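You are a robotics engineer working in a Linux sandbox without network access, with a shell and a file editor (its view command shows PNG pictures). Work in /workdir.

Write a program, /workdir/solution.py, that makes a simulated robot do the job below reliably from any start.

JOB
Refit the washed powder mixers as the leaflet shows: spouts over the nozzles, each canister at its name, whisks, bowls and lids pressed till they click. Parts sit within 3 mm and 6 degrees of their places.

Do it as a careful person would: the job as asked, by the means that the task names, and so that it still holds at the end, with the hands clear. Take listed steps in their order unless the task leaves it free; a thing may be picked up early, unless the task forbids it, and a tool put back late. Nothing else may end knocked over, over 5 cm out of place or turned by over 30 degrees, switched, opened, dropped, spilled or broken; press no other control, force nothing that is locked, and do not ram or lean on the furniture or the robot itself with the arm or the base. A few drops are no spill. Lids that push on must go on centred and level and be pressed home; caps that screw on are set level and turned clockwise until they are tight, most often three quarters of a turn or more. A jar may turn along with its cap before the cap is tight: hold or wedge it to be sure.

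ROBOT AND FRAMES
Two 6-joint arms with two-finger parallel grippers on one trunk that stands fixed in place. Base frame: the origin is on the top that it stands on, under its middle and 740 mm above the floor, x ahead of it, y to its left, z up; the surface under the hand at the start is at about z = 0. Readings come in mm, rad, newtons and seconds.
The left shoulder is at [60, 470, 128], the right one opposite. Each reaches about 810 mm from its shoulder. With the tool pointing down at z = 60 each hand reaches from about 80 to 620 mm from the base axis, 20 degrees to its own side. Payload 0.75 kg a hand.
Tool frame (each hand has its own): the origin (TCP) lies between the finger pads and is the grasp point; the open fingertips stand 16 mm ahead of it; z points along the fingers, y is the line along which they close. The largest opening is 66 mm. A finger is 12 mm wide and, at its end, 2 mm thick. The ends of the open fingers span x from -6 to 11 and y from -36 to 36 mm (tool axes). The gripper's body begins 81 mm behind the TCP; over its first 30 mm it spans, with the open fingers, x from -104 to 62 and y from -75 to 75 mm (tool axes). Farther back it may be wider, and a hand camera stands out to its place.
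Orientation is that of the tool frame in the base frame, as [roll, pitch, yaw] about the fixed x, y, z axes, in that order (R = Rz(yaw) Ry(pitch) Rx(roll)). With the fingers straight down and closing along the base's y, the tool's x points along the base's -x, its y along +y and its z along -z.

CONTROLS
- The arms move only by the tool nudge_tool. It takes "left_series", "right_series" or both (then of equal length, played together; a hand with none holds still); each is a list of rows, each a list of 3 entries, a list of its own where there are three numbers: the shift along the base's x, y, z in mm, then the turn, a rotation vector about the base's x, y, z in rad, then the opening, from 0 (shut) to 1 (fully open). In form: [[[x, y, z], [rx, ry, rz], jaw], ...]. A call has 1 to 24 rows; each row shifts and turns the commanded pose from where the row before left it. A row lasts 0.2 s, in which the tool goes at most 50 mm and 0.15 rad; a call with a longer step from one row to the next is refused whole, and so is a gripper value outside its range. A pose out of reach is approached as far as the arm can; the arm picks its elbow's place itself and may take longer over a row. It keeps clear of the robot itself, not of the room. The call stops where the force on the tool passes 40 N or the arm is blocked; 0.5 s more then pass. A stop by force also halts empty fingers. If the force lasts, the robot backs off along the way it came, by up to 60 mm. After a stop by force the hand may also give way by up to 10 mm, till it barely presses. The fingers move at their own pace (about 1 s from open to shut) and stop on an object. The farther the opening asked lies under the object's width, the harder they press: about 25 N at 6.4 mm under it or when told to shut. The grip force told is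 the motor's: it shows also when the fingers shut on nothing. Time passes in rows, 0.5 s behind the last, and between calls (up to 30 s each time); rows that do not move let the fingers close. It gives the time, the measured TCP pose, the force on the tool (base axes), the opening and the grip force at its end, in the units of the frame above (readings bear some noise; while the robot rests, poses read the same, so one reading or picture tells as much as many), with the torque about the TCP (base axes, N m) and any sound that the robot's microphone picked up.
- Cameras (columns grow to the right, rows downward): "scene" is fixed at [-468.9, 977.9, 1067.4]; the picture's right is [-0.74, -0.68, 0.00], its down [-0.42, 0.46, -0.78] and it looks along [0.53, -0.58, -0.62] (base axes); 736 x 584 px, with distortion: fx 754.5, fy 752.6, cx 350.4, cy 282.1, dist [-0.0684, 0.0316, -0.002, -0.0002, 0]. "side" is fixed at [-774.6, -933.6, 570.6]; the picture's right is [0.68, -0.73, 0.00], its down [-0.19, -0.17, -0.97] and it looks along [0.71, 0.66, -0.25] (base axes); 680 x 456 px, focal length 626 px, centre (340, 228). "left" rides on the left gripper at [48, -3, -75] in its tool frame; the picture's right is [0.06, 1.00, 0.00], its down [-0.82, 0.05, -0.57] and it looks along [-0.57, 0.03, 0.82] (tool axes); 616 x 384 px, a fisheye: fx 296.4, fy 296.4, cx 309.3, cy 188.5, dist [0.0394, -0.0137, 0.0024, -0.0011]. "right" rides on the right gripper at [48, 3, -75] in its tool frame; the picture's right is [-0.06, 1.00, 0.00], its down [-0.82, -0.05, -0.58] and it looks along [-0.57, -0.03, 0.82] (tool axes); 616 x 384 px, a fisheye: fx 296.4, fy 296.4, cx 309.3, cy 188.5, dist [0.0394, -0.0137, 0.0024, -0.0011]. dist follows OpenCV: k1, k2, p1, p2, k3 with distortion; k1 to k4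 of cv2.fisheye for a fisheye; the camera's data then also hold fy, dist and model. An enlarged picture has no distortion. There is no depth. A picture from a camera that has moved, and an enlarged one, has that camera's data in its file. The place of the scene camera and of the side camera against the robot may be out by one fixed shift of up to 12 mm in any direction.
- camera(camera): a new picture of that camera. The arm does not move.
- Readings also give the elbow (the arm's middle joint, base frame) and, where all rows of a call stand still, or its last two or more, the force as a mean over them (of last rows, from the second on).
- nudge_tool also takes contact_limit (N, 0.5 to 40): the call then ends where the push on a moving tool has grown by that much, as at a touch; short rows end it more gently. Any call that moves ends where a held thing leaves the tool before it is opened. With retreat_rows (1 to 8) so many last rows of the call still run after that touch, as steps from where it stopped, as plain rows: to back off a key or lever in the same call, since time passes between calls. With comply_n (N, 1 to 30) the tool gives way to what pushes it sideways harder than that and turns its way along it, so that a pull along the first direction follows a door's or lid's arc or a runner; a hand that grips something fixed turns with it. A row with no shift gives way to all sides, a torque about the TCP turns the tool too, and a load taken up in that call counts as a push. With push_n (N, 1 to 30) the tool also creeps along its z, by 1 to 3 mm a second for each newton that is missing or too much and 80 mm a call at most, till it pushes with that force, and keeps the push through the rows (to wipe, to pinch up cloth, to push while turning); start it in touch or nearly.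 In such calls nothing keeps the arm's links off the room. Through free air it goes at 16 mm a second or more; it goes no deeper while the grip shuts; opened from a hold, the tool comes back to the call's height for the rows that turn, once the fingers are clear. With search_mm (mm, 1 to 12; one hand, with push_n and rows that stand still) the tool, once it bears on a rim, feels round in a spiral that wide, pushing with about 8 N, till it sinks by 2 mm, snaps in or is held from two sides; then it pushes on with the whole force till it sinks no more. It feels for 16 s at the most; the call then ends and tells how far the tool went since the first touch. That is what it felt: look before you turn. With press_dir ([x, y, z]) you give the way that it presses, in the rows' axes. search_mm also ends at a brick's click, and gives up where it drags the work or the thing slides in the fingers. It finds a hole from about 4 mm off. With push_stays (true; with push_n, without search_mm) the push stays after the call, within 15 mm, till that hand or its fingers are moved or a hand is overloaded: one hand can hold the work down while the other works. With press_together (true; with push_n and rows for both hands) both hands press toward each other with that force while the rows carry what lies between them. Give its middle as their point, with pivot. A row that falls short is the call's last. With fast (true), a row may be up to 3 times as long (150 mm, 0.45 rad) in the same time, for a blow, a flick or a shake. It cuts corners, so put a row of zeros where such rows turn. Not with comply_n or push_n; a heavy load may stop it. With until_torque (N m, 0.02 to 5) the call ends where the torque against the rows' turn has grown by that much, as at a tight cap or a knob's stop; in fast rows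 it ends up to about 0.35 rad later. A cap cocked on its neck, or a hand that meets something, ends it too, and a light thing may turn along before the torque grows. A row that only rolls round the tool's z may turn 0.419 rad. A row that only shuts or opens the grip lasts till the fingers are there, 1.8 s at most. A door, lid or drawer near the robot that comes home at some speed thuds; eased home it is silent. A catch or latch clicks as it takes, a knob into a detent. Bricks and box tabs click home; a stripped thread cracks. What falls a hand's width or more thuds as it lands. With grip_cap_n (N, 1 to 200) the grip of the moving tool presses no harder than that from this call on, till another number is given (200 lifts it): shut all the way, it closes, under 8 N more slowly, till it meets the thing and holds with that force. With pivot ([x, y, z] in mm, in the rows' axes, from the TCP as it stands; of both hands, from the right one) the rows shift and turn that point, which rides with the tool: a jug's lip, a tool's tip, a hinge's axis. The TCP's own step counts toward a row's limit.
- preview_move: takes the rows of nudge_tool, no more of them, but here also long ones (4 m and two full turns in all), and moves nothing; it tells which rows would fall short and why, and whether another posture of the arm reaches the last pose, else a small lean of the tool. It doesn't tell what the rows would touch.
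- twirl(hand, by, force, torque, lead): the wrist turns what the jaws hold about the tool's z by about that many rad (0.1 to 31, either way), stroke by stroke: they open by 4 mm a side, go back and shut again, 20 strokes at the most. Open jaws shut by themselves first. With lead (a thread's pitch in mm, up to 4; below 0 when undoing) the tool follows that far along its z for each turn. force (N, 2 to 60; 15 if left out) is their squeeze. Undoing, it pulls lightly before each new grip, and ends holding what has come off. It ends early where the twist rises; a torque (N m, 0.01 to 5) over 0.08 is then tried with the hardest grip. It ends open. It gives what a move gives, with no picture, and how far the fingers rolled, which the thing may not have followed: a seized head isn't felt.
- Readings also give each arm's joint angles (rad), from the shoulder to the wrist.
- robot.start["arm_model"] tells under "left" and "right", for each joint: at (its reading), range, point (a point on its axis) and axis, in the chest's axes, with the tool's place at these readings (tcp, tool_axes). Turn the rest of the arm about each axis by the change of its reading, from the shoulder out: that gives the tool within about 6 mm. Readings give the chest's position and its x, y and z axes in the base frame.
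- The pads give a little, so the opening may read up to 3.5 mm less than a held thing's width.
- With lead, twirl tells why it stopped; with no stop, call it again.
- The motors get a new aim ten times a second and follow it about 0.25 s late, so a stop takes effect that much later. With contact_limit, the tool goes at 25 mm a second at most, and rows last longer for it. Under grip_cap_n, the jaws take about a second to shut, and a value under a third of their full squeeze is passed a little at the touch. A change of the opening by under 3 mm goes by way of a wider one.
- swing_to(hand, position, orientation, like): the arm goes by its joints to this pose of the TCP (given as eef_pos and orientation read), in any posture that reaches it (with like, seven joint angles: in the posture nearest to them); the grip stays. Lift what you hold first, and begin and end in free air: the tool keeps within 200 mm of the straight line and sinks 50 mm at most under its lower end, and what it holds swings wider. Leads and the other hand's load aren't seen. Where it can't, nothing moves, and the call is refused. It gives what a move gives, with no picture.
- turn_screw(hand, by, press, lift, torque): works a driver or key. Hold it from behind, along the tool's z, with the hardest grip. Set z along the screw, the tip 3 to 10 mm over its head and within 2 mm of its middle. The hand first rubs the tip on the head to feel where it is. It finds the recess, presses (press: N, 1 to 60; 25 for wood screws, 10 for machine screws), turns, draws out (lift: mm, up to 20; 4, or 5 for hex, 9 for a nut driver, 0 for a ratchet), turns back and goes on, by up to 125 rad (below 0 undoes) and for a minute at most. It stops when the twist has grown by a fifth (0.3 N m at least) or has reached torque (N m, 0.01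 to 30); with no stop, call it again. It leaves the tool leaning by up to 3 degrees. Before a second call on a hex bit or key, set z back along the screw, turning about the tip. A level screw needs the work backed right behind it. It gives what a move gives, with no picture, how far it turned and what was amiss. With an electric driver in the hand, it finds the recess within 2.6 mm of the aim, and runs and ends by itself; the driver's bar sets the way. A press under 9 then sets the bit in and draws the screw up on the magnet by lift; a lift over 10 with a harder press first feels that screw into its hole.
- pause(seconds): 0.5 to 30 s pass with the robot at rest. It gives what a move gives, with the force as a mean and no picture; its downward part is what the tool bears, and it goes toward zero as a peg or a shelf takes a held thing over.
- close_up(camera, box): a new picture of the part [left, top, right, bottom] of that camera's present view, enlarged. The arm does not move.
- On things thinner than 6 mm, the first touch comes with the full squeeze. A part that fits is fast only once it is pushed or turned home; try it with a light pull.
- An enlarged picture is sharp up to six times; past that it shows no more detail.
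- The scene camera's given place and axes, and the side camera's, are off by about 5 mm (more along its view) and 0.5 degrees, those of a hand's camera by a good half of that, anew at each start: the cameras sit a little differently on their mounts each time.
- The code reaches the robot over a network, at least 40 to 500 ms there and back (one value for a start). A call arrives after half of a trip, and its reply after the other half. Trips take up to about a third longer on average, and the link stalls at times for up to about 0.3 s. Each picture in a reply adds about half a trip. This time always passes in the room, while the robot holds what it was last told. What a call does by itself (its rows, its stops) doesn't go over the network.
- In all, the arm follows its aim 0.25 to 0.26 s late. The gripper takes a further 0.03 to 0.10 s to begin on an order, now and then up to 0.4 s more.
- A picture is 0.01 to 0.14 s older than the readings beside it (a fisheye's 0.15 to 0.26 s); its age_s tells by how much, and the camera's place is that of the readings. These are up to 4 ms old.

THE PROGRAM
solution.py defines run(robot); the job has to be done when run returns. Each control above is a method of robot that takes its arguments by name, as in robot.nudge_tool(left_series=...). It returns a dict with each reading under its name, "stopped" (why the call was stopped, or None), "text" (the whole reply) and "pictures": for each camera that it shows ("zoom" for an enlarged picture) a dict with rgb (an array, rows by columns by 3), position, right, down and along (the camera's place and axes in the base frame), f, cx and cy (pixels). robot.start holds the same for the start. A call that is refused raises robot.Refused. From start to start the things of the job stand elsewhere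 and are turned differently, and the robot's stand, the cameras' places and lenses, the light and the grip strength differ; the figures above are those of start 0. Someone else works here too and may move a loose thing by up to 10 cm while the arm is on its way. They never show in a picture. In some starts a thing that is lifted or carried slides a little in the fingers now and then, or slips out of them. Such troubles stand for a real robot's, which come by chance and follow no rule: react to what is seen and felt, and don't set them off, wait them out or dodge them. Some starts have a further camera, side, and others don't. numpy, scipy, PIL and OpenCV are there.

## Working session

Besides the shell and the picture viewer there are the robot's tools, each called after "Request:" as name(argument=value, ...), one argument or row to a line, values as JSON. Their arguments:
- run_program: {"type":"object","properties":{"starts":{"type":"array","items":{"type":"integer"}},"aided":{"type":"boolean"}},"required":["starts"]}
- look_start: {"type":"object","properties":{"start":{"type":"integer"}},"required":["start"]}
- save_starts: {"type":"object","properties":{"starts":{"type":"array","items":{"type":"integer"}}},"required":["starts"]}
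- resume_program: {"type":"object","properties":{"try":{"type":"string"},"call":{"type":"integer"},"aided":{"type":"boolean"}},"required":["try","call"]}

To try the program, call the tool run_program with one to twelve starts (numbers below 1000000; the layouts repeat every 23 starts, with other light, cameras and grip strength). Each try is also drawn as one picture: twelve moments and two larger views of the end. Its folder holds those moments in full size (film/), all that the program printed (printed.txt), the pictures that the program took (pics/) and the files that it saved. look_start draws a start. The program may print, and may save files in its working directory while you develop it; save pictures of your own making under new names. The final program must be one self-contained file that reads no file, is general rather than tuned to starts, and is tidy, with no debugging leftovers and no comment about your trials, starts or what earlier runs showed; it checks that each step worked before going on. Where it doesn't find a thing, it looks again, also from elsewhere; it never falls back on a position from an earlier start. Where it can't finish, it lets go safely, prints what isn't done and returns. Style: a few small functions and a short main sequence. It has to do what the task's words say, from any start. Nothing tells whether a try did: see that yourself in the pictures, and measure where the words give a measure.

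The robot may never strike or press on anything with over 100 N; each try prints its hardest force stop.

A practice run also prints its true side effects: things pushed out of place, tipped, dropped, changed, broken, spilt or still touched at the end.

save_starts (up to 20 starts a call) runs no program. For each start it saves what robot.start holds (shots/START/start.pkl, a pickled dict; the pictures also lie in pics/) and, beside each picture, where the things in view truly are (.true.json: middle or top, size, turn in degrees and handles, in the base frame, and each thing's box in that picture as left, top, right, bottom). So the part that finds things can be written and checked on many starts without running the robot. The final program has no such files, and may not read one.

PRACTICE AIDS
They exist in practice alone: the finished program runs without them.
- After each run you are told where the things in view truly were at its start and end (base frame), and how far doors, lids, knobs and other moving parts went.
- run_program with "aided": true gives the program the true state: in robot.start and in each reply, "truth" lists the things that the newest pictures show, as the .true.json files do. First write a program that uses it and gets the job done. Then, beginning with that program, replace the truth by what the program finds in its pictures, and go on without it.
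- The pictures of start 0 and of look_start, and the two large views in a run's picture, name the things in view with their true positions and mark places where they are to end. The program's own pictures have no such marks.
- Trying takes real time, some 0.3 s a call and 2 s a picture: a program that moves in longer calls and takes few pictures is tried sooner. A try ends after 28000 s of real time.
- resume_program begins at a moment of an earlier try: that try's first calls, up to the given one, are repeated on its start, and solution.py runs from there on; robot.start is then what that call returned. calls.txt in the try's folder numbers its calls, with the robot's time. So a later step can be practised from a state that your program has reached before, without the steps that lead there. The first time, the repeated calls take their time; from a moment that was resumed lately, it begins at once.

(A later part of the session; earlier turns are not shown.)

Request:
run_program(
  starts=[92,93,94,95,96,97,98,99,100,101,102,103],
)

```text
start 92: the program ran to its end; ended at 220 s after 80 calls; force stops 0; side effects: none; picture: runs/026_start92/film.png
truly, at the start (base frame, mm): bowl seal middle [394.0, 256.0, 5.0], turned -44.0 degrees; drink nozzle middle [77.0, -49.0, 17.0], turned -94.0 degrees; steam trap middle [176.0, 75.0, 10.0], turned 144.0 degrees; matcha canister middle [310.0, -400.0, 50.0], turned 59.0 degrees; bowl seal middle [230.0, 326.0, 5.0], turned -166.0 degrees; drink nozzle middle [246.0, -176.0, 25.0], turned -91.0 degrees; steam trap middle [56.0, 228.0, 10.0], turned 138.0 degrees; cocoa canister middle [353.0, 473.0, 50.0], turned 10.0 degrees; whisk wheel middle [246.0, 227.0, 13.0], turned 52.0 degrees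; mixer bowl middle [351.0, -116.0, 31.0], turned 145.0 degrees; canister lid middle [523.0, -195.0, 14.0], turned 130.0 degrees; whisk wheel middle [523.0, 225.0, 13.0], turned 165.0 degrees; mixer bowl middle [366.0, -252.0, 31.0], turned -87.0 degrees; canister lid middle [465.0, 366.0, 14.0], turned -19.0 degrees; nozzle stand middle [246.0, -149.0, 11.0], turned -91.0 degrees
truly, at the end (base frame, mm): bowl seal middle [394.0, 256.0, 5.0], turned -44.0 degrees; drink nozzle middle [77.0, -49.0, 17.0], turned -94.0 degrees; steam trap middle [176.0, 75.0, 10.0], turned 144.0 degrees; matcha canister middle [310.0, -400.0, 50.0], turned 59.0 degrees; bowl seal middle [230.0, 326.0, 5.0], turned -166.0 degrees; drink nozzle middle [246.0, -176.0, 25.0], turned -91.0 degrees; steam trap middle [56.0, 228.0, 10.0], turned 138.0 degrees; cocoa canister middle [353.0, 473.0, 50.0], turned 10.0 degrees; whisk wheel middle [246.0, 227.0, 13.0], turned 52.0 degrees; mixer bowl middle [351.0, -116.0, 31.0], turned 145.0 degrees; canister lid middle [523.0, -195.0, 14.0], turned 130.0 degrees; whisk wheel middle [523.0, 225.0, 13.0], turned 165.0 degrees; mixer bowl middle [89.0, -179.0, 31.0], turned 105.0 degrees; canister lid middle [465.0, 366.0, 14.0], turned -19.0 degrees; mixer leaflet middle [659.0, 390.0, 133.0], turned -90.0 degrees; nozzle stand middle [246.0, -149.0, 11.0], turned -91.0 degrees

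start 93: the program ran to its end; ended at 413 s after 142 calls; force stops 0; side effects: none; picture: runs/026_start93/film.png
truly, at the start (base frame, mm): bowl seal middle [294.0, 315.0, 5.0], turned -62.0 degrees; drink nozzle middle [327.0, -162.0, 21.0], turned -81.0 degrees; steam trap middle [514.0, 278.0, 10.0], turned 89.0 degrees; matcha canister middle [330.0, -487.0, 50.0], turned -122.0 degrees; bowl seal middle [436.0, 223.0, 5.0], turned 85.0 degrees; drink nozzle middle [235.0, -189.0, 25.0], turned -167.0 degrees; steam trap middle [64.0, 172.0, 10.0], turned 67.0 degrees; cocoa canister middle [442.0, 425.0, 50.0], turned -176.0 degrees; whisk wheel middle [324.0, 120.0, 13.0], turned -131.0 degrees; mixer bowl middle [366.0, -243.0, 31.0], turned -78.0 degrees; canister lid middle [575.0, -120.0, 14.0], turned -42.0 degrees; whisk wheel middle [552.0, 8.0, 13.0], turned 84.0 degrees; mixer bowl middle [345.0, -357.0, 31.0], turned -88.0 degrees; canister lid middle [535.0, 109.0, 14.0], turned -173.0 degrees; nozzle stand middle [213.0, -182.0, 11.0], turned -79.0 degrees
truly, at the end (base frame, mm): bowl seal middle [294.0, 315.0, 5.0], turned -62.0 degrees; drink nozzle middle [327.0, -162.0, 21.0], turned -81.0 degrees; steam trap middle [514.0, 278.0, 10.0], turned 89.0 degrees; matcha canister middle [330.0, -487.0, 50.0], turned -122.0 degrees; bowl seal middle [436.0, 223.0, 5.0], turned 85.0 degrees; drink nozzle middle [235.0, -189.0, 25.0], turned -167.0 degrees; steam trap middle [64.0, 172.0, 10.0], turned 67.0 degrees; cocoa canister middle [442.0, 425.0, 50.0], turned -176.0 degrees; whisk wheel middle [324.0, 120.0, 13.0], turned -131.0 degrees; mixer bowl middle [366.0, -243.0, 31.0], turned -78.0 degrees; canister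 lid middle [575.0, -120.0, 14.0], turned -42.0 degrees; whisk wheel middle [552.0, 8.0, 13.0], turned 84.0 degrees; mixer bowl middle [141.0, 60.0, 31.0], turned -46.0 degrees; canister lid middle [535.0, 109.0, 14.0], turned -173.0 degrees; nozzle stand middle [213.0, -182.0, 11.0], turned -79.0 degrees

start 94: the program ran to its end; ended at 180 s after 65 calls; force stops 0; side effects: none; picture: runs/026_start94/film.png
truly, at the start (base frame, mm): bowl seal middle [119.0, 31.0, 5.0], turned 50.0 degrees; drink nozzle middle [202.0, -65.0, 17.0], turned -50.0 degrees; steam trap middle [583.0, 99.0, 10.0], turned -92.0 degrees; matcha canister middle [263.0, -412.0, 50.0], turned -56.0 degrees; bowl seal middle [227.0, 317.0, 5.0], turned -112.0 degrees; drink nozzle middle [149.0, -200.0, 25.0], turned -99.0 degrees; steam trap middle [222.0, 411.0, 10.0], turned -175.0 degrees; cocoa canister middle [376.0, 432.0, 50.0], turned 59.0 degrees; whisk wheel middle [121.0, -64.0, 13.0], turned -37.0 degrees; mixer bowl middle [382.0, -111.0, 31.0], turned -11.0 degrees; canister lid middle [540.0, -137.0, 14.0], turned -9.0 degrees; whisk wheel middle [59.0, 306.0, 13.0], turned -174.0 degrees; mixer bowl middle [274.0, -158.0, 31.0], turned -131.0 degrees; canister lid middle [370.0, 246.0, 14.0], turned -2.0 degrees; nozzle stand middle [153.0, -174.0, 11.0], turned -99.0 degrees
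truly, at the end (base frame, mm): bowl seal middle [119.0, 31.0, 5.0], turned 50.0 degrees; drink nozzle middle [202.0, -65.0, 17.0], turned -50.0 degrees; steam trap middle [583.0, 99.0, 10.0], turned -92.0 degrees; matcha canister middle [263.0, -412.0, 50.0], turned -56.0 degrees; bowl seal middle [227.0, 317.0, 5.0], turned -112.0 degrees; drink nozzle middle [149.0, -200.0, 25.0], turned -99.0 degrees; steam trap middle [222.0, 411.0, 10.0], turned -175.0 degrees; cocoa canister middle [376.0, 432.0, 50.0], turned 59.0 degrees; whisk wheel middle [204.0, -292.0, 13.0], turned -80.0 degrees; mixer bowl middle [382.0, -111.0, 31.0], turned -11.0 degrees; canister lid middle [540.0, -137.0, 14.0], turned -9.0 degrees; whisk wheel middle [59.0, 306.0, 13.0], turned -174.0 degrees; mixer bowl middle [274.0, -158.0, 31.0], turned -131.0 degrees; canister lid middle [370.0, 246.0, 14.0], turned -2.0 degrees; mixer leaflet middle [622.0, 420.0, 133.0], turned -91.0 degrees

start 95: the program ran to its end; ended at 245 s after 76 calls; force stops 0; side effects: none; picture: runs/026_start95/film.png
truly, at the start (base frame, mm): bowl seal middle [100.0, -110.0, 5.0], turned 89.0 degrees; drink nozzle middle [100.0, -109.0, 14.0], turned -14.0 degrees; steam trap middle [548.0, 5.0, 10.0], turned 177.0 degrees; matcha canister middle [325.0, -449.0, 50.0], turned 116.0 degrees; bowl seal middle [245.0, 328.0, 5.0], turned -108.0 degrees; drink nozzle middle [84.0, -221.0, 17.0], turned -133.0 degrees; steam trap middle [201.0, 130.0, 10.0], turned 133.0 degrees; cocoa canister middle [419.0, 393.0, 50.0], turned -117.0 degrees; whisk wheel middle [234.0, -64.0, 13.0], turned 120.0 degrees; mixer bowl middle [364.0, -189.0, 31.0], turned 105.0 degrees; canister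 lid middle [554.0, -229.0, 14.0], turned -11.0 degrees; whisk wheel middle [265.0, 420.0, 13.0], turned -54.0 degrees; mixer bowl middle [371.0, -320.0, 31.0], turned -76.0 degrees; canister lid middle [444.0, 225.0, 14.0], turned 159.0 degrees; nozzle stand middle [255.0, -215.0, 11.0], turned -90.0 degrees
truly, at the end (base frame, mm): bowl seal middle [100.0, -110.0, 5.0], turned 89.0 degrees; drink nozzle middle [100.0, -109.0, 14.0], turned -14.0 degrees; steam trap middle [548.0, 5.0, 10.0], turned 177.0 degrees; matcha canister middle [325.0, -449.0, 50.0], turned 116.0 degrees; bowl seal middle [245.0, 328.0, 5.0], turned -108.0 degrees; drink nozzle middle [84.0, -221.0, 17.0], turned -133.0 degrees; steam trap middle [129.0, -172.0, 10.0], turned -88.0 degrees; cocoa canister middle [419.0, 393.0, 50.0], turned -117.0 degrees; whisk wheel middle [234.0, -64.0, 13.0], turned 120.0 degrees; mixer bowl middle [364.0, -189.0, 31.0], turned 105.0 degrees; canister lid middle [554.0, -229.0, 14.0], turned -11.0 degrees; whisk wheel middle [265.0, 420.0, 13.0], turned -54.0 degrees; mixer bowl middle [371.0, -320.0, 31.0], turned -76.0 degrees; canister lid middle [444.0, 225.0, 14.0], turned 159.0 degrees; nozzle stand middle [255.0, -215.0, 11.0], turned -90.0 degrees; mixer leaflet middle [647.0, 287.0, 133.0], turned -91.0 degrees

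start 96: the program ran to its end; ended at 897 s after 283 calls; force stops 0; side effects: none; picture: runs/026_start96/film.png
truly, at the start (base frame, mm): bowl seal middle [229.0, 270.0, 5.0], turned 104.0 degrees; drink nozzle middle [243.0, -238.0, 17.0], turned 56.0 degrees; steam trap middle [20.0, 135.0, 10.0], turned 95.0 degrees; matcha canister middle [461.0, -353.0, 50.0], turned -142.0 degrees; bowl seal middle [359.0, 192.0, 5.0], turned -161.0 degrees; drink nozzle middle [117.0, -135.0, 25.0], turned 119.0 degrees; steam trap middle [347.0, 271.0, 10.0], turned -99.0 degrees; cocoa canister middle [215.0, 475.0, 50.0], turned 178.0 degrees; whisk wheel middle [155.0, 49.0, 13.0], turned 48.0 degrees; mixer bowl middle [298.0, -91.0, 31.0], turned -103.0 degrees; canister lid middle [557.0, -113.0, 14.0], turned -48.0 degrees; whisk wheel middle [400.0, 389.0, 13.0], turned 142.0 degrees; mixer bowl middle [359.0, -206.0, 31.0], turned -104.0 degrees; canister lid middle [462.0, 240.0, 14.0], turned 175.0 degrees; nozzle stand middle [101.0, -97.0, 11.0], turned -87.0 degrees
truly, at the end (base frame, mm):

start 97: the program ran to its end; ended at 101 s after 41 calls; force stops 1, the hardest at 40 N; side effects: mix canister0 is still touched; picture: runs/026_start97/film.png
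truly, at the start (base frame, mm): bowl seal middle [318.0, 231.0, 5.0], turned 41.0 degrees; drink nozzle middle [198.0, -115.0, 17.0], turned -137.0 degrees; steam trap middle [408.0, 214.0, 10.0], turned -113.0 degrees; matcha canister middle [362.0, -488.0, 50.0], turned -164.0 degrees; bowl seal middle [495.0, 343.0, 5.0], turned -144.0 degrees; drink nozzle middle [66.0, -88.0, 17.0], turned -29.0 degrees; steam trap middle [579.0, -44.0, 10.0], turned 169.0 degrees; cocoa canister middle [448.0, 465.0, 50.0], turned 113.0 degrees; whisk wheel middle [192.0, 68.0, 13.0], turned 3.0 degrees; mixer bowl middle [369.0, -192.0, 31.0], turned -76.0 degrees; canister lid middle [583.0, -155.0, 14.0], turned -170.0 degrees; whisk wheel middle [186.0, 135.0, 13.0], turned 142.0 degrees; mixer bowl middle [357.0, -303.0, 31.0], turned -72.0 degrees; canister lid middle [510.0, 145.0, 14.0], turned -160.0 degrees; nozzle stand middle [255.0, -215.0, 11.0], turned -90.0 degrees; mixer leaflet middle [686.0, 328.0, 133.0], turned -91.0 degrees
truly, at the end (base frame, mm): bowl seal middle [318.0, 231.0, 5.0], turned 41.0 degrees; drink nozzle middle [198.0, -115.0, 17.0], turned -137.0 degrees; steam trap middle [408.0, 214.0, 10.0], turned -113.0 degrees; matcha canister middle [374.0, -487.0, 50.0], turned -161.0 degrees; bowl seal middle [495.0, 343.0, 5.0], turned -144.0 degrees; drink nozzle middle [66.0, -88.0, 17.0], turned -29.0 degrees; steam trap middle [579.0, -44.0, 10.0], turned 169.0 degrees; cocoa canister middle [448.0, 465.0, 50.0], turned 113.0 degrees; whisk wheel middle [192.0, 68.0, 13.0], turned 3.0 degrees; mixer bowl middle [369.0, -192.0, 31.0], turned -76.0 degrees; canister lid middle [583.0, -155.0, 14.0], turned -170.0 degrees; whisk wheel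 middle [186.0, 135.0, 13.0], turned 142.0 degrees; mixer bowl middle [357.0, -303.0, 31.0], turned -72.0 degrees; canister lid middle [510.0, 145.0, 14.0], turned -160.0 degrees; nozzle stand middle [255.0, -215.0, 11.0], turned -90.0 degrees

start 98: the program ran to its end; ended at 387 s after 139 calls; force stops 0; side effects: none; picture: runs/026_start98/film.png
truly, at the start (base frame, mm): bowl seal middle [217.0, 39.0, 5.0], turned 93.0 degrees; drink nozzle middle [120.0, -138.0, 17.0], turned -43.0 degrees; steam trap middle [548.0, 103.0, 10.0], turned -172.0 degrees; matcha canister middle [351.0, -394.0, 50.0], turned -96.0 degrees; bowl seal middle [284.0, 232.0, 5.0], turned -94.0 degrees; drink nozzle middle [107.0, -182.0, 17.0], turned -7.0 degrees; steam trap middle [507.0, 379.0, 10.0], turned 107.0 degrees; cocoa canister middle [237.0, 495.0, 50.0], turned 3.0 degrees; whisk wheel middle [359.0, 260.0, 13.0], turned 108.0 degrees; mixer bowl middle [355.0, -140.0, 31.0], turned 104.0 degrees; canister lid middle [552.0, -37.0, 14.0], turned -15.0 degrees; whisk wheel middle [188.0, 104.0, 13.0], turned -99.0 degrees; mixer bowl middle [327.0, -270.0, 31.0], turned -83.0 degrees; canister lid middle [373.0, 380.0, 14.0], turned -91.0 degrees; nozzle stand middle [255.0, -165.0, 11.0], turned -90.0 degrees
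truly, at the end (base frame, mm): bowl seal middle [217.0, 39.0, 5.0], turned 93.0 degrees; drink nozzle middle [120.0, -138.0, 17.0], turned -43.0 degrees; steam trap middle [548.0, 103.0, 10.0], turned -172.0 degrees; matcha canister middle [351.0, -394.0, 50.0], turned -96.0 degrees; bowl seal middle [284.0, 232.0, 5.0], turned -94.0 degrees; drink nozzle middle [150.0, 237.0, 17.0], turned -118.0 degrees; steam trap middle [507.0, 379.0, 10.0], turned 107.0 degrees; cocoa canister middle [237.0, 495.0, 50.0], turned 3.0 degrees; whisk wheel middle [359.0, 260.0, 13.0], turned 108.0 degrees; mixer bowl middle [355.0, -140.0, 31.0], turned 104.0 degrees; canister lid middle [552.0, -37.0, 14.0], turned -15.0 degrees; whisk wheel middle [188.0, 104.0, 13.0], turned -99.0 degrees; mixer bowl middle [327.0, -270.0, 31.0], turned -83.0 degrees; canister lid middle [373.0, 380.0, 14.0], turned -91.0 degrees; mixer leaflet middle [680.0, 409.0, 133.0], turned -92.0 degrees

start 99: the program ran to its end; ended at 247 s after 92 calls; force stops 0; side effects: none; picture: runs/026_start99/film.png
truly, at the start (base frame, mm): bowl seal middle [126.0, 87.0, 5.0], turned -163.0 degrees; drink nozzle middle [117.0, -87.0, 25.0], turned 17.0 degrees; steam trap middle [158.0, 192.0, 10.0], turned 92.0 degrees; matcha canister middle [367.0, -354.0, 50.0], turned -89.0 degrees; bowl seal middle [362.0, 226.0, 5.0], turned 129.0 degrees; drink nozzle middle [111.0, -214.0, 17.0], turned -95.0 degrees; steam trap middle [253.0, 225.0, 10.0], turned 45.0 degrees; cocoa canister middle [421.0, 425.0, 50.0], turned 123.0 degrees; whisk wheel middle [535.0, 18.0, 13.0], turned 159.0 degrees; mixer bowl middle [262.0, -132.0, 31.0], turned -94.0 degrees; canister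 lid middle [546.0, -111.0, 14.0], turned 142.0 degrees; whisk wheel middle [218.0, 435.0, 13.0], turned 109.0 degrees; mixer bowl middle [333.0, -241.0, 31.0], turned -112.0 degrees; canister lid middle [474.0, 194.0, 14.0], turned -171.0 degrees; mixer leaflet middle [638.0, 414.0, 133.0], turned -90.0 degrees; nozzle stand middle [111.0, -86.0, 11.0], turned -59.0 degrees
truly, at the end (base frame, mm): bowl seal middle [93.0, 90.0, 5.0], turned -81.0 degrees; drink nozzle middle [117.0, -87.0, 25.0], turned 17.0 degrees; steam trap middle [158.0, 192.0, 10.0], turned 92.0 degrees; matcha canister middle [367.0, -354.0, 50.0], turned -89.0 degrees; bowl seal middle [362.0, 226.0, 5.0], turned 129.0 degrees; drink nozzle middle [111.0, -214.0, 17.0], turned -95.0 degrees; steam trap middle [253.0, 225.0, 10.0], turned 45.0 degrees; cocoa canister middle [421.0, 425.0, 50.0], turned 123.0 degrees; whisk wheel middle [535.0, 18.0, 13.0], turned 159.0 degrees; mixer bowl middle [262.0, -132.0, 31.0], turned -94.0 degrees; canister lid middle [546.0, -111.0, 14.0], turned 142.0 degrees; whisk wheel middle [218.0, 435.0, 13.0], turned 109.0 degrees; mixer bowl middle [333.0, -241.0, 31.0], turned -112.0 degrees; canister lid middle [474.0, 194.0, 14.0], turned -171.0 degrees; mixer leaflet middle [638.0, 414.0, 133.0], turned -90.0 degrees

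start 100: the program ran to its end; ended at 235 s after 85 calls; force stops 0; side effects: none; picture: runs/026_start100/film.png
truly, at the start (base frame, mm): bowl seal middle [335.0, 375.0, 5.0], turned 35.0 degrees; drink nozzle middle [201.0, -85.0, 17.0], turned -171.0 degrees; steam trap middle [204.0, 80.0, 10.0], turned -175.0 degrees; matcha canister middle [394.0, -412.0, 50.0], turned 74.0 degrees; bowl seal middle [578.0, 67.0, 5.0], turned -177.0 degrees; drink nozzle middle [125.0, -209.0, 17.0], turned -148.0 degrees; steam trap middle [465.0, 383.0, 10.0], turned 3.0 degrees; cocoa canister middle [333.0, 456.0, 50.0], turned -92.0 degrees; whisk wheel middle [295.0, 165.0, 13.0], turned -164.0 degrees; mixer bowl middle [359.0, -174.0, 31.0], turned 179.0 degrees; canister lid middle [590.0, -43.0, 14.0], turned 34.0 degrees; whisk wheel middle [362.0, 228.0, 13.0], turned 137.0 degrees; mixer bowl middle [403.0, -301.0, 31.0], turned -96.0 degrees; canister lid middle [505.0, 239.0, 14.0], turned -1.0 degrees; nozzle stand middle [255.0, -215.0, 11.0], turned -90.0 degrees
truly, at the end (base frame, mm): bowl seal middle [335.0, 375.0, 5.0], turned 35.0 degrees; drink nozzle middle [201.0, -85.0, 17.0], turned -171.0 degrees; steam trap middle [204.0, 80.0, 10.0], turned -175.0 degrees; matcha canister middle [394.0, -412.0, 50.0], turned 74.0 degrees; bowl seal middle [578.0, 67.0, 5.0], turned -177.0 degrees; drink nozzle middle [125.0, -209.0, 17.0], turned -148.0 degrees; steam trap middle [465.0, 383.0, 10.0], turned 3.0 degrees; cocoa canister middle [333.0, 456.0, 50.0], turned -92.0 degrees; whisk wheel middle [295.0, 165.0, 13.0], turned -164.0 degrees; mixer bowl middle [359.0, -174.0, 31.0], turned 179.0 degrees; canister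 lid middle [590.0, -43.0, 14.0], turned 34.0 degrees; whisk wheel middle [151.0, 152.0, 13.0], turned -18.0 degrees; mixer bowl middle [403.0, -301.0, 31.0], turned -96.0 degrees; canister lid middle [505.0, 239.0, 14.0], turned -1.0 degrees; nozzle stand middle [255.0, -215.0, 11.0], turned -90.0 degrees; mixer leaflet middle [661.0, 340.0, 133.0], turned -91.0 degrees

start 101: the program ran to its end; ended at 1034 s after 276 calls; force stops 0; side effects: none; picture: runs/026_start101/film.png
truly, at the start (base frame, mm): bowl seal middle [144.0, 3.0, 5.0], turned -55.0 degrees; drink nozzle middle [186.0, -130.0, 25.0], turned 134.0 degrees; steam trap middle [622.0, -28.0, 10.0], turned -144.0 degrees; matcha canister middle [276.0, -463.0, 50.0], turned 96.0 degrees; bowl seal middle [224.0, 75.0, 5.0], turned -152.0 degrees; drink nozzle middle [216.0, -312.0, 17.0], turned 43.0 degrees; steam trap middle [353.0, 200.0, 10.0], turned -35.0 degrees; cocoa canister middle [377.0, 387.0, 50.0], turned -108.0 degrees; whisk wheel middle [228.0, -54.0, 13.0], turned 77.0 degrees; mixer bowl middle [350.0, -190.0, 31.0], turned -84.0 degrees; canister lid middle [529.0, -263.0, 14.0], turned -100.0 degrees; whisk wheel middle [220.0, 322.0, 13.0], turned 122.0 degrees; mixer bowl middle [319.0, -287.0, 31.0], turned -78.0 degrees; canister lid middle [514.0, 217.0, 14.0], turned 8.0 degrees; nozzle stand middle [165.0, -166.0, 11.0], turned -85.0 degrees
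truly, at the end (base frame, mm): bowl seal middle [144.0, 3.0, 5.0], turned -55.0 degrees; drink nozzle middle [186.0, -130.0, 25.0], turned 134.0 degrees; steam trap middle [622.0, -28.0, 10.0], turned -144.0 degrees; matcha canister middle [276.0, -463.0, 50.0], turned 96.0 degrees; bowl seal middle [224.0, 75.0, 5.0], turned -152.0 degrees; drink nozzle middle [216.0, -312.0, 17.0], turned 43.0 degrees; steam trap middle [353.0, 200.0, 10.0], turned -35.0 degrees; cocoa canister middle [377.0, 387.0, 50.0], turned -108.0 degrees; whisk wheel middle [228.0, -54.0, 13.0], turned 77.0 degrees; mixer bowl middle [350.0, -190.0, 31.0], turned -84.0 degrees; canister lid middle [529.0, -263.0, 14.0], turned -100.0 degrees; whisk wheel middle [220.0, 322.0, 13.0], turned 122.0 degrees; mixer bowl middle [306.0, -7.0, 86.0], turned 103.0 degrees; canister lid middle [514.0, 217.0, 14.0], turned 8.0 degrees

start 102: the program ran to its end; ended at 243 s after 83 calls; force stops 0; side effects: none; picture: runs/026_start102/film.png
truly, at the start (base frame, mm): bowl seal middle [113.0, -6.0, 5.0], turned -138.0 degrees; drink nozzle middle [195.0, -176.0, 17.0], turned 46.0 degrees; steam trap middle [190.0, 374.0, 10.0], turned 71.0 degrees; matcha canister middle [309.0, -501.0, 50.0], turned 62.0 degrees; bowl seal middle [360.0, 157.0, 5.0], turned 90.0 degrees; drink nozzle middle [247.0, -246.0, 17.0], turned -139.0 degrees; steam trap middle [440.0, 248.0, 10.0], turned -87.0 degrees; cocoa canister middle [187.0, 245.0, 50.0], turned -58.0 degrees; whisk wheel middle [124.0, -132.0, 13.0], turned 52.0 degrees; mixer bowl middle [338.0, -239.0, 31.0], turned -90.0 degrees; canister lid middle [589.0, -166.0, 14.0], turned -77.0 degrees; whisk wheel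 middle [488.0, 340.0, 13.0], turned -8.0 degrees; mixer bowl middle [337.0, -337.0, 31.0], turned -95.0 degrees; canister lid middle [466.0, 142.0, 14.0], turned -3.0 degrees; nozzle stand middle [205.0, -265.0, 11.0], turned -90.0 degrees; mixer leaflet middle [629.0, 295.0, 133.0], turned -90.0 degrees
truly, at the end (base frame, mm): bowl seal middle [113.0, -6.0, 5.0], turned -138.0 degrees; drink nozzle middle [123.0, -209.0, 17.0], turned -17.0 degrees; steam trap middle [190.0, 374.0, 10.0], turned 71.0 degrees; matcha canister middle [309.0, -501.0, 50.0], turned 62.0 degrees; bowl seal middle [360.0, 157.0, 5.0], turned 90.0 degrees; drink nozzle middle [247.0, -246.0, 17.0], turned -139.0 degrees; steam trap middle [440.0, 248.0, 10.0], turned -87.0 degrees; cocoa canister middle [187.0, 245.0, 50.0], turned -58.0 degrees; whisk wheel middle [124.0, -132.0, 13.0], turned 52.0 degrees; mixer bowl middle [338.0, -239.0, 31.0], turned -90.0 degrees; canister lid middle [589.0, -166.0, 14.0], turned -77.0 degrees; whisk wheel middle [488.0, 340.0, 13.0], turned -8.0 degrees; mixer bowl middle [337.0, -337.0, 31.0], turned -95.0 degrees; canister lid middle [466.0, 142.0, 14.0], turned -3.0 degrees; nozzle stand middle [205.0, -265.0, 11.0], turned -90.0 degrees; mixer leaflet middle [629.0, 295.0, 133.0], turned -90.0 degrees

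start 103: the program ran to its end; ended at 105 s after 41 calls; force stops 1, the hardest at 40 N; side effects: mix canister1 is still touched; picture: runs/026_start103/film.png
truly, at the start (base frame, mm): bowl seal middle [194.0, 10.0, 5.0], turned -2.0 degrees; drink nozzle middle [142.0, -196.0, 17.0], turned -90.0 degrees; steam trap middle [330.0, 203.0, 10.0], turned 112.0 degrees; matcha canister middle [294.0, -445.0, 50.0], turned -145.0 degrees; bowl seal middle [179.0, 84.0, 5.0], turned 106.0 degrees; drink nozzle middle [267.0, -265.0, 25.0], turned -17.0 degrees; steam trap middle [503.0, 372.0, 10.0], turned 177.0 degrees; cocoa canister middle [306.0, 426.0, 50.0], turned -23.0 degrees; whisk wheel middle [169.0, -85.0, 13.0], turned 9.0 degrees; mixer bowl middle [375.0, -157.0, 31.0], turned -157.0 degrees; canister lid middle [609.0, -144.0, 14.0], turned 89.0 degrees; whisk wheel middle [419.0, 322.0, 13.0], turned -137.0 degrees; mixer bowl middle [388.0, -296.0, 31.0], turned -115.0 degrees; canister lid middle [501.0, 214.0, 14.0], turned -6.0 degrees; nozzle stand middle [264.0, -216.0, 11.0], turned -83.0 degrees
truly, at the end (base frame, mm): bowl seal middle [194.0, 10.0, 5.0], turned -2.0 degrees; drink nozzle middle [142.0, -196.0, 17.0], turned -90.0 degrees; steam trap middle [330.0, 203.0, 10.0], turned 112.0 degrees; matcha canister middle [294.0, -445.0, 50.0], turned -145.0 degrees; bowl seal middle [179.0, 84.0, 5.0], turned 106.0 degrees; drink nozzle middle [267.0, -265.0, 25.0], turned -17.0 degrees; steam trap middle [503.0, 372.0, 10.0], turned 177.0 degrees; cocoa canister middle [306.0, 426.0, 50.0], turned -23.0 degrees; whisk wheel middle [169.0, -85.0, 13.0], turned 9.0 degrees; mixer bowl middle [375.0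, -157.0, 31.0], turned -157.0 degrees; canister lid middle [609.0, -144.0, 14.0], turned 89.0 degrees; whisk wheel middle [419.0, 322.0, 13.0], turned -137.0 degrees; mixer bowl middle [388.0, -296.0, 31.0], turned -115.0 degrees; canister lid middle [501.0, 214.0, 14.0], turned -6.0 degrees; mixer leaflet middle [682.0, 328.0, 133.0], turned -90.0 degrees; nozzle stand middle [264.0, -216.0, 11.0], turned -83.0 degrees
```

```bash
cd /workdir
for s in 92 93 94 95 97 98 99 100 102 103; do echo "== $s"; grep -E "TOPPLE|EXAMINED|TAKE|Trouble|UPRIGHT|NO PICK|stopover.*cost [0-9]|STOP|  see|Error" runs/026_start$s/log.txt | sed '1,3d; s/  */ /g; s/np.float64//g; s/direct.*//; s/call //' | awk '/ see /{printf "(see %s) ", $(NF-7); next} {print substr($0,1,150)}'; done
```

```text
== 92
TOPPLE bowl h 2 cost 0.2 [146.6 -227.4 42.4] [-0.7 0.7 0.1]
 EXAMINED bowl 62 sup 0.75 gap -1.7 [154.5 -219.2 24.0] pitch 83 [(111, 0.28), (83, 0.75), (106, 0.29), (75, 0.3), (84, 0.68), (68, 0.2), (109, 0.28),
TAKE bowl right 62 cost 1.1 lean 30 width 58 
(see 0.69) (see 0.75)  stopover pitch 0 cost 1.5
UPRIGHT
== 93
TOPPLE bowl h 2 cost 0.0 [247.0 180.3 50.8] [-0.3 -1.0 0.1]
 EXAMINED bowl 64 sup 0.75 gap -2.3 [225.5 185.6 23.8] pitch 83 [(83, 0.75), (99, 0.46), (80, 0.47), (117, 0.22), (75, 0.25), (105, 0.25), (123, 0.19)
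TAKE bowl left 64 cost 5.4 lean 130 width 48.2 
(see 0.72) (see 0.75) TOPPLE bowl h 2 cost 0.0 [153.5 263.7 64.0] [-0.0 -0.0 -1.0]
 EXAMINED bowl 91 sup 0.74 gap -0.6 [151.8 260.4 61.5] pitch 180 [(180, 0.74), (180, 0.65), (180, 0.65), (180, 0.65), (180, 0.65), (180, 0.64), (180, 
TAKE bowl left 91 cost 12.4 lean 120 width 48.2 
(see 0.69) (see 0.71)  stopover pitch 84 cost 2.1
 EXAMINED bowl 123 sup 0.69 gap 0.1 [224.3 210.4 23.9] pitch 83 [(83, 0.69), (83, 0.69), (109, 0.17), (87, 0.3), (75, 0.22), (69, 0.27), (101, 0.39), 
TAKE bowl right 123 cost 1.2 lean 30 width 58 
(see 0.76) (see 0.71)  stopover pitch 0 cost 0.9
UPRIGHT
== 94
TOPPLE whisk h 45 cost 0.1 [109.3 -290.0 58.8] [0.9 -0.0 -0.3]
 EXAMINED whisk 64 sup 0.78 gap 1.6 [206.3 -290.7 1.7] pitch 0 [(0, 0.78), (0, 0.78), (0, 0.77), (0, 0.77), (0, 0.77), (0, 0.77), (0, 0.77), (0, 0.77)
UPRIGHT
== 95
TOPPLE steam trap h 45 cost 0.3 [169.8 -170.0 79.5] [-0.9 0.0 -0.5]
 EXAMINED steam trap 69 sup 0.29 gap -3.6 [474.7 -59.4 178.1] pitch 111 [(87, 0.0), (69, 0.0), (95, 0.25), (151, 0.0), (150, 0.0), (24, 0.23), (167, 0
 EXAMINED steam trap 75 sup 0.63 gap -6.4 [130.2 -170.4 -5.2] pitch 3 [(3, 0.63), (3, 0.63), (3, 0.63), (3, 0.63), (3, 0.63), (3, 0.63), (3, 0.63), (3
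UPRIGHT
== 97
 STOP 41 stopped in row 9 (right hand): the force on the tool passed its limit at 40 N (the readings are from after the
 raise Trouble(f"the hand was stopped: {stopped}")
<run_path>.Trouble: the hand was stopped: stopped in row 9 (right hand): the force on the tool passed its limit at 40 N (the readings are from after t
== 98
TOPPLE nozzle h 2 cost 0.1 [132.1 162.1 9.6] [-0.7 -0.7 0.2]
 EXAMINED nozzle 66 sup 0.71 gap -2.3 [134.7 160.1 5.0] pitch 79 [(79, 0.71), (76, 0.41), (73, 0.24), (89, 0.33), (51, 0.19), (63, 0.3), (64, 0.18), (
TAKE nozzle left 66 cost 3.0 lean 130 width 15.0 
(see 0.59) (see 0.63) TOPPLE nozzle h 2 cost 0.0 [160.0 270.0 36.0] [-0.0 -0.0 -1.0]
 EXAMINED nozzle 91 sup 0.70 gap -2.4 [159.7 269.4 31.6] pitch 180 [(180, 0.7), (180, 0.7), (180, 0.7), (180, 0.7), (180, 0.7), (180, 0.7), (180, 0.7)
TAKE nozzle left 91 cost 13.3 lean 130 width 15.0 
(see 0.63) (see 0.66)  stopover pitch 110 cost 12.1
 EXAMINED nozzle 121 sup 0.74 gap -1.7 [203.8 239.0 5.6] pitch 79 [(79, 0.74), (89, 0.2), (21, 0.22), (146, 0.19), (17, 0.19), (71, 0.26), (114, 0.25)
TAKE nozzle left 121 cost 1.1 lean 30 width 23.1 
(see 0.67) (see 0.64)  stopover pitch 0 cost 0.1
UPRIGHT
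== 99
TOPPLE seal h 2 cost 1.8 [268.7 79.2 78.6] [0.0 0.0 1.0]
 EXAMINED seal 69 sup 0.91 gap 0.3 [268.7 77.8 60.6] pitch 17 [(17, 0.9), (17, 0.9), (17, 0.9), (17, 0.91), (17, 0.9), (17, 0.9), (17, 0.9), (17, 0.9)
TAKE seal right 69 cost 0.9 lean 30 width 40.0 
(see 0.94) (see 0.97)  stopover pitch 0 cost 0.4
UPRIGHT
== 100
TOPPLE whisk h 2 cost 1.2 [322.2 1.1 70.4] [-0.9 0.0 -0.3]
 EXAMINED whisk 67 sup 0.75 gap -1.0 [326.3 -1.9 67.5] pitch 110 [(110, 0.75), (142, 0.33), (143, 0.33), (60, 0.32), (41, 0.27), (146, 0.26), (105, 0.
TAKE whisk left 67 cost 6.3 lean 40 width 13.0 
(see 0.77) (see 0.85)  stopover pitch 0 cost 0.1
UPRIGHT
== 102
TOPPLE nozzle h 2 cost 0.4 [279.0 -43.0 64.1] [-0.9 -0.5 0.2]
 EXAMINED nozzle 64 sup 0.76 gap -1.7 [278.0 -40.8 60.2] pitch 79 [(79, 0.76), (75, 0.32), (103, 0.35), (86, 0.26), (93, 0.32), (99, 0.34), (34, 0.29)
TAKE nozzle right 64 cost 0.8 lean 20 width 23.1 
(see 0.75) (see 0.74)  stopover pitch 0 cost 0.1
UPRIGHT
== 103
 STOP 41 stopped in row 2 (left hand): the force on the tool passed its limit at 40 N (the readings are from after the 
 raise Trouble(f"the hand was stopped: {stopped}")
<run_path>.Trouble: the hand was stopped: stopped in row 2 (left hand): the force on the tool passed its limit at 40 N (the readings are from after th
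```

```bash
cd /workdir; wc -l dev/src/*.py; ls runs | tail -15
```

```text
  107 dev/src/a_geom.py
  128 dev/src/b_shape.py
   61 dev/src/c_models.py
  128 dev/src/d_view.py
  183 dev/src/e_arm.py
   76 dev/src/f_gauge.py
  186 dev/src/g_room.py
   30 dev/src/h_start.py
  132 dev/src/i_kinds.py
  125 dev/src/j_plan.py
   72 dev/src/k_bench.py
  212 dev/src/l_find.py
  110 dev/src/l_survey.py
  268 dev/src/m_work.py
  113 dev/src/n_main.py
 1931 total
025_start67
025_start68
025_start72
026_start100
026_start101
026_start102
026_start103
026_start92
026_start93
026_start94
026_start95
026_start96
026_start97
026_start98
026_start99
```

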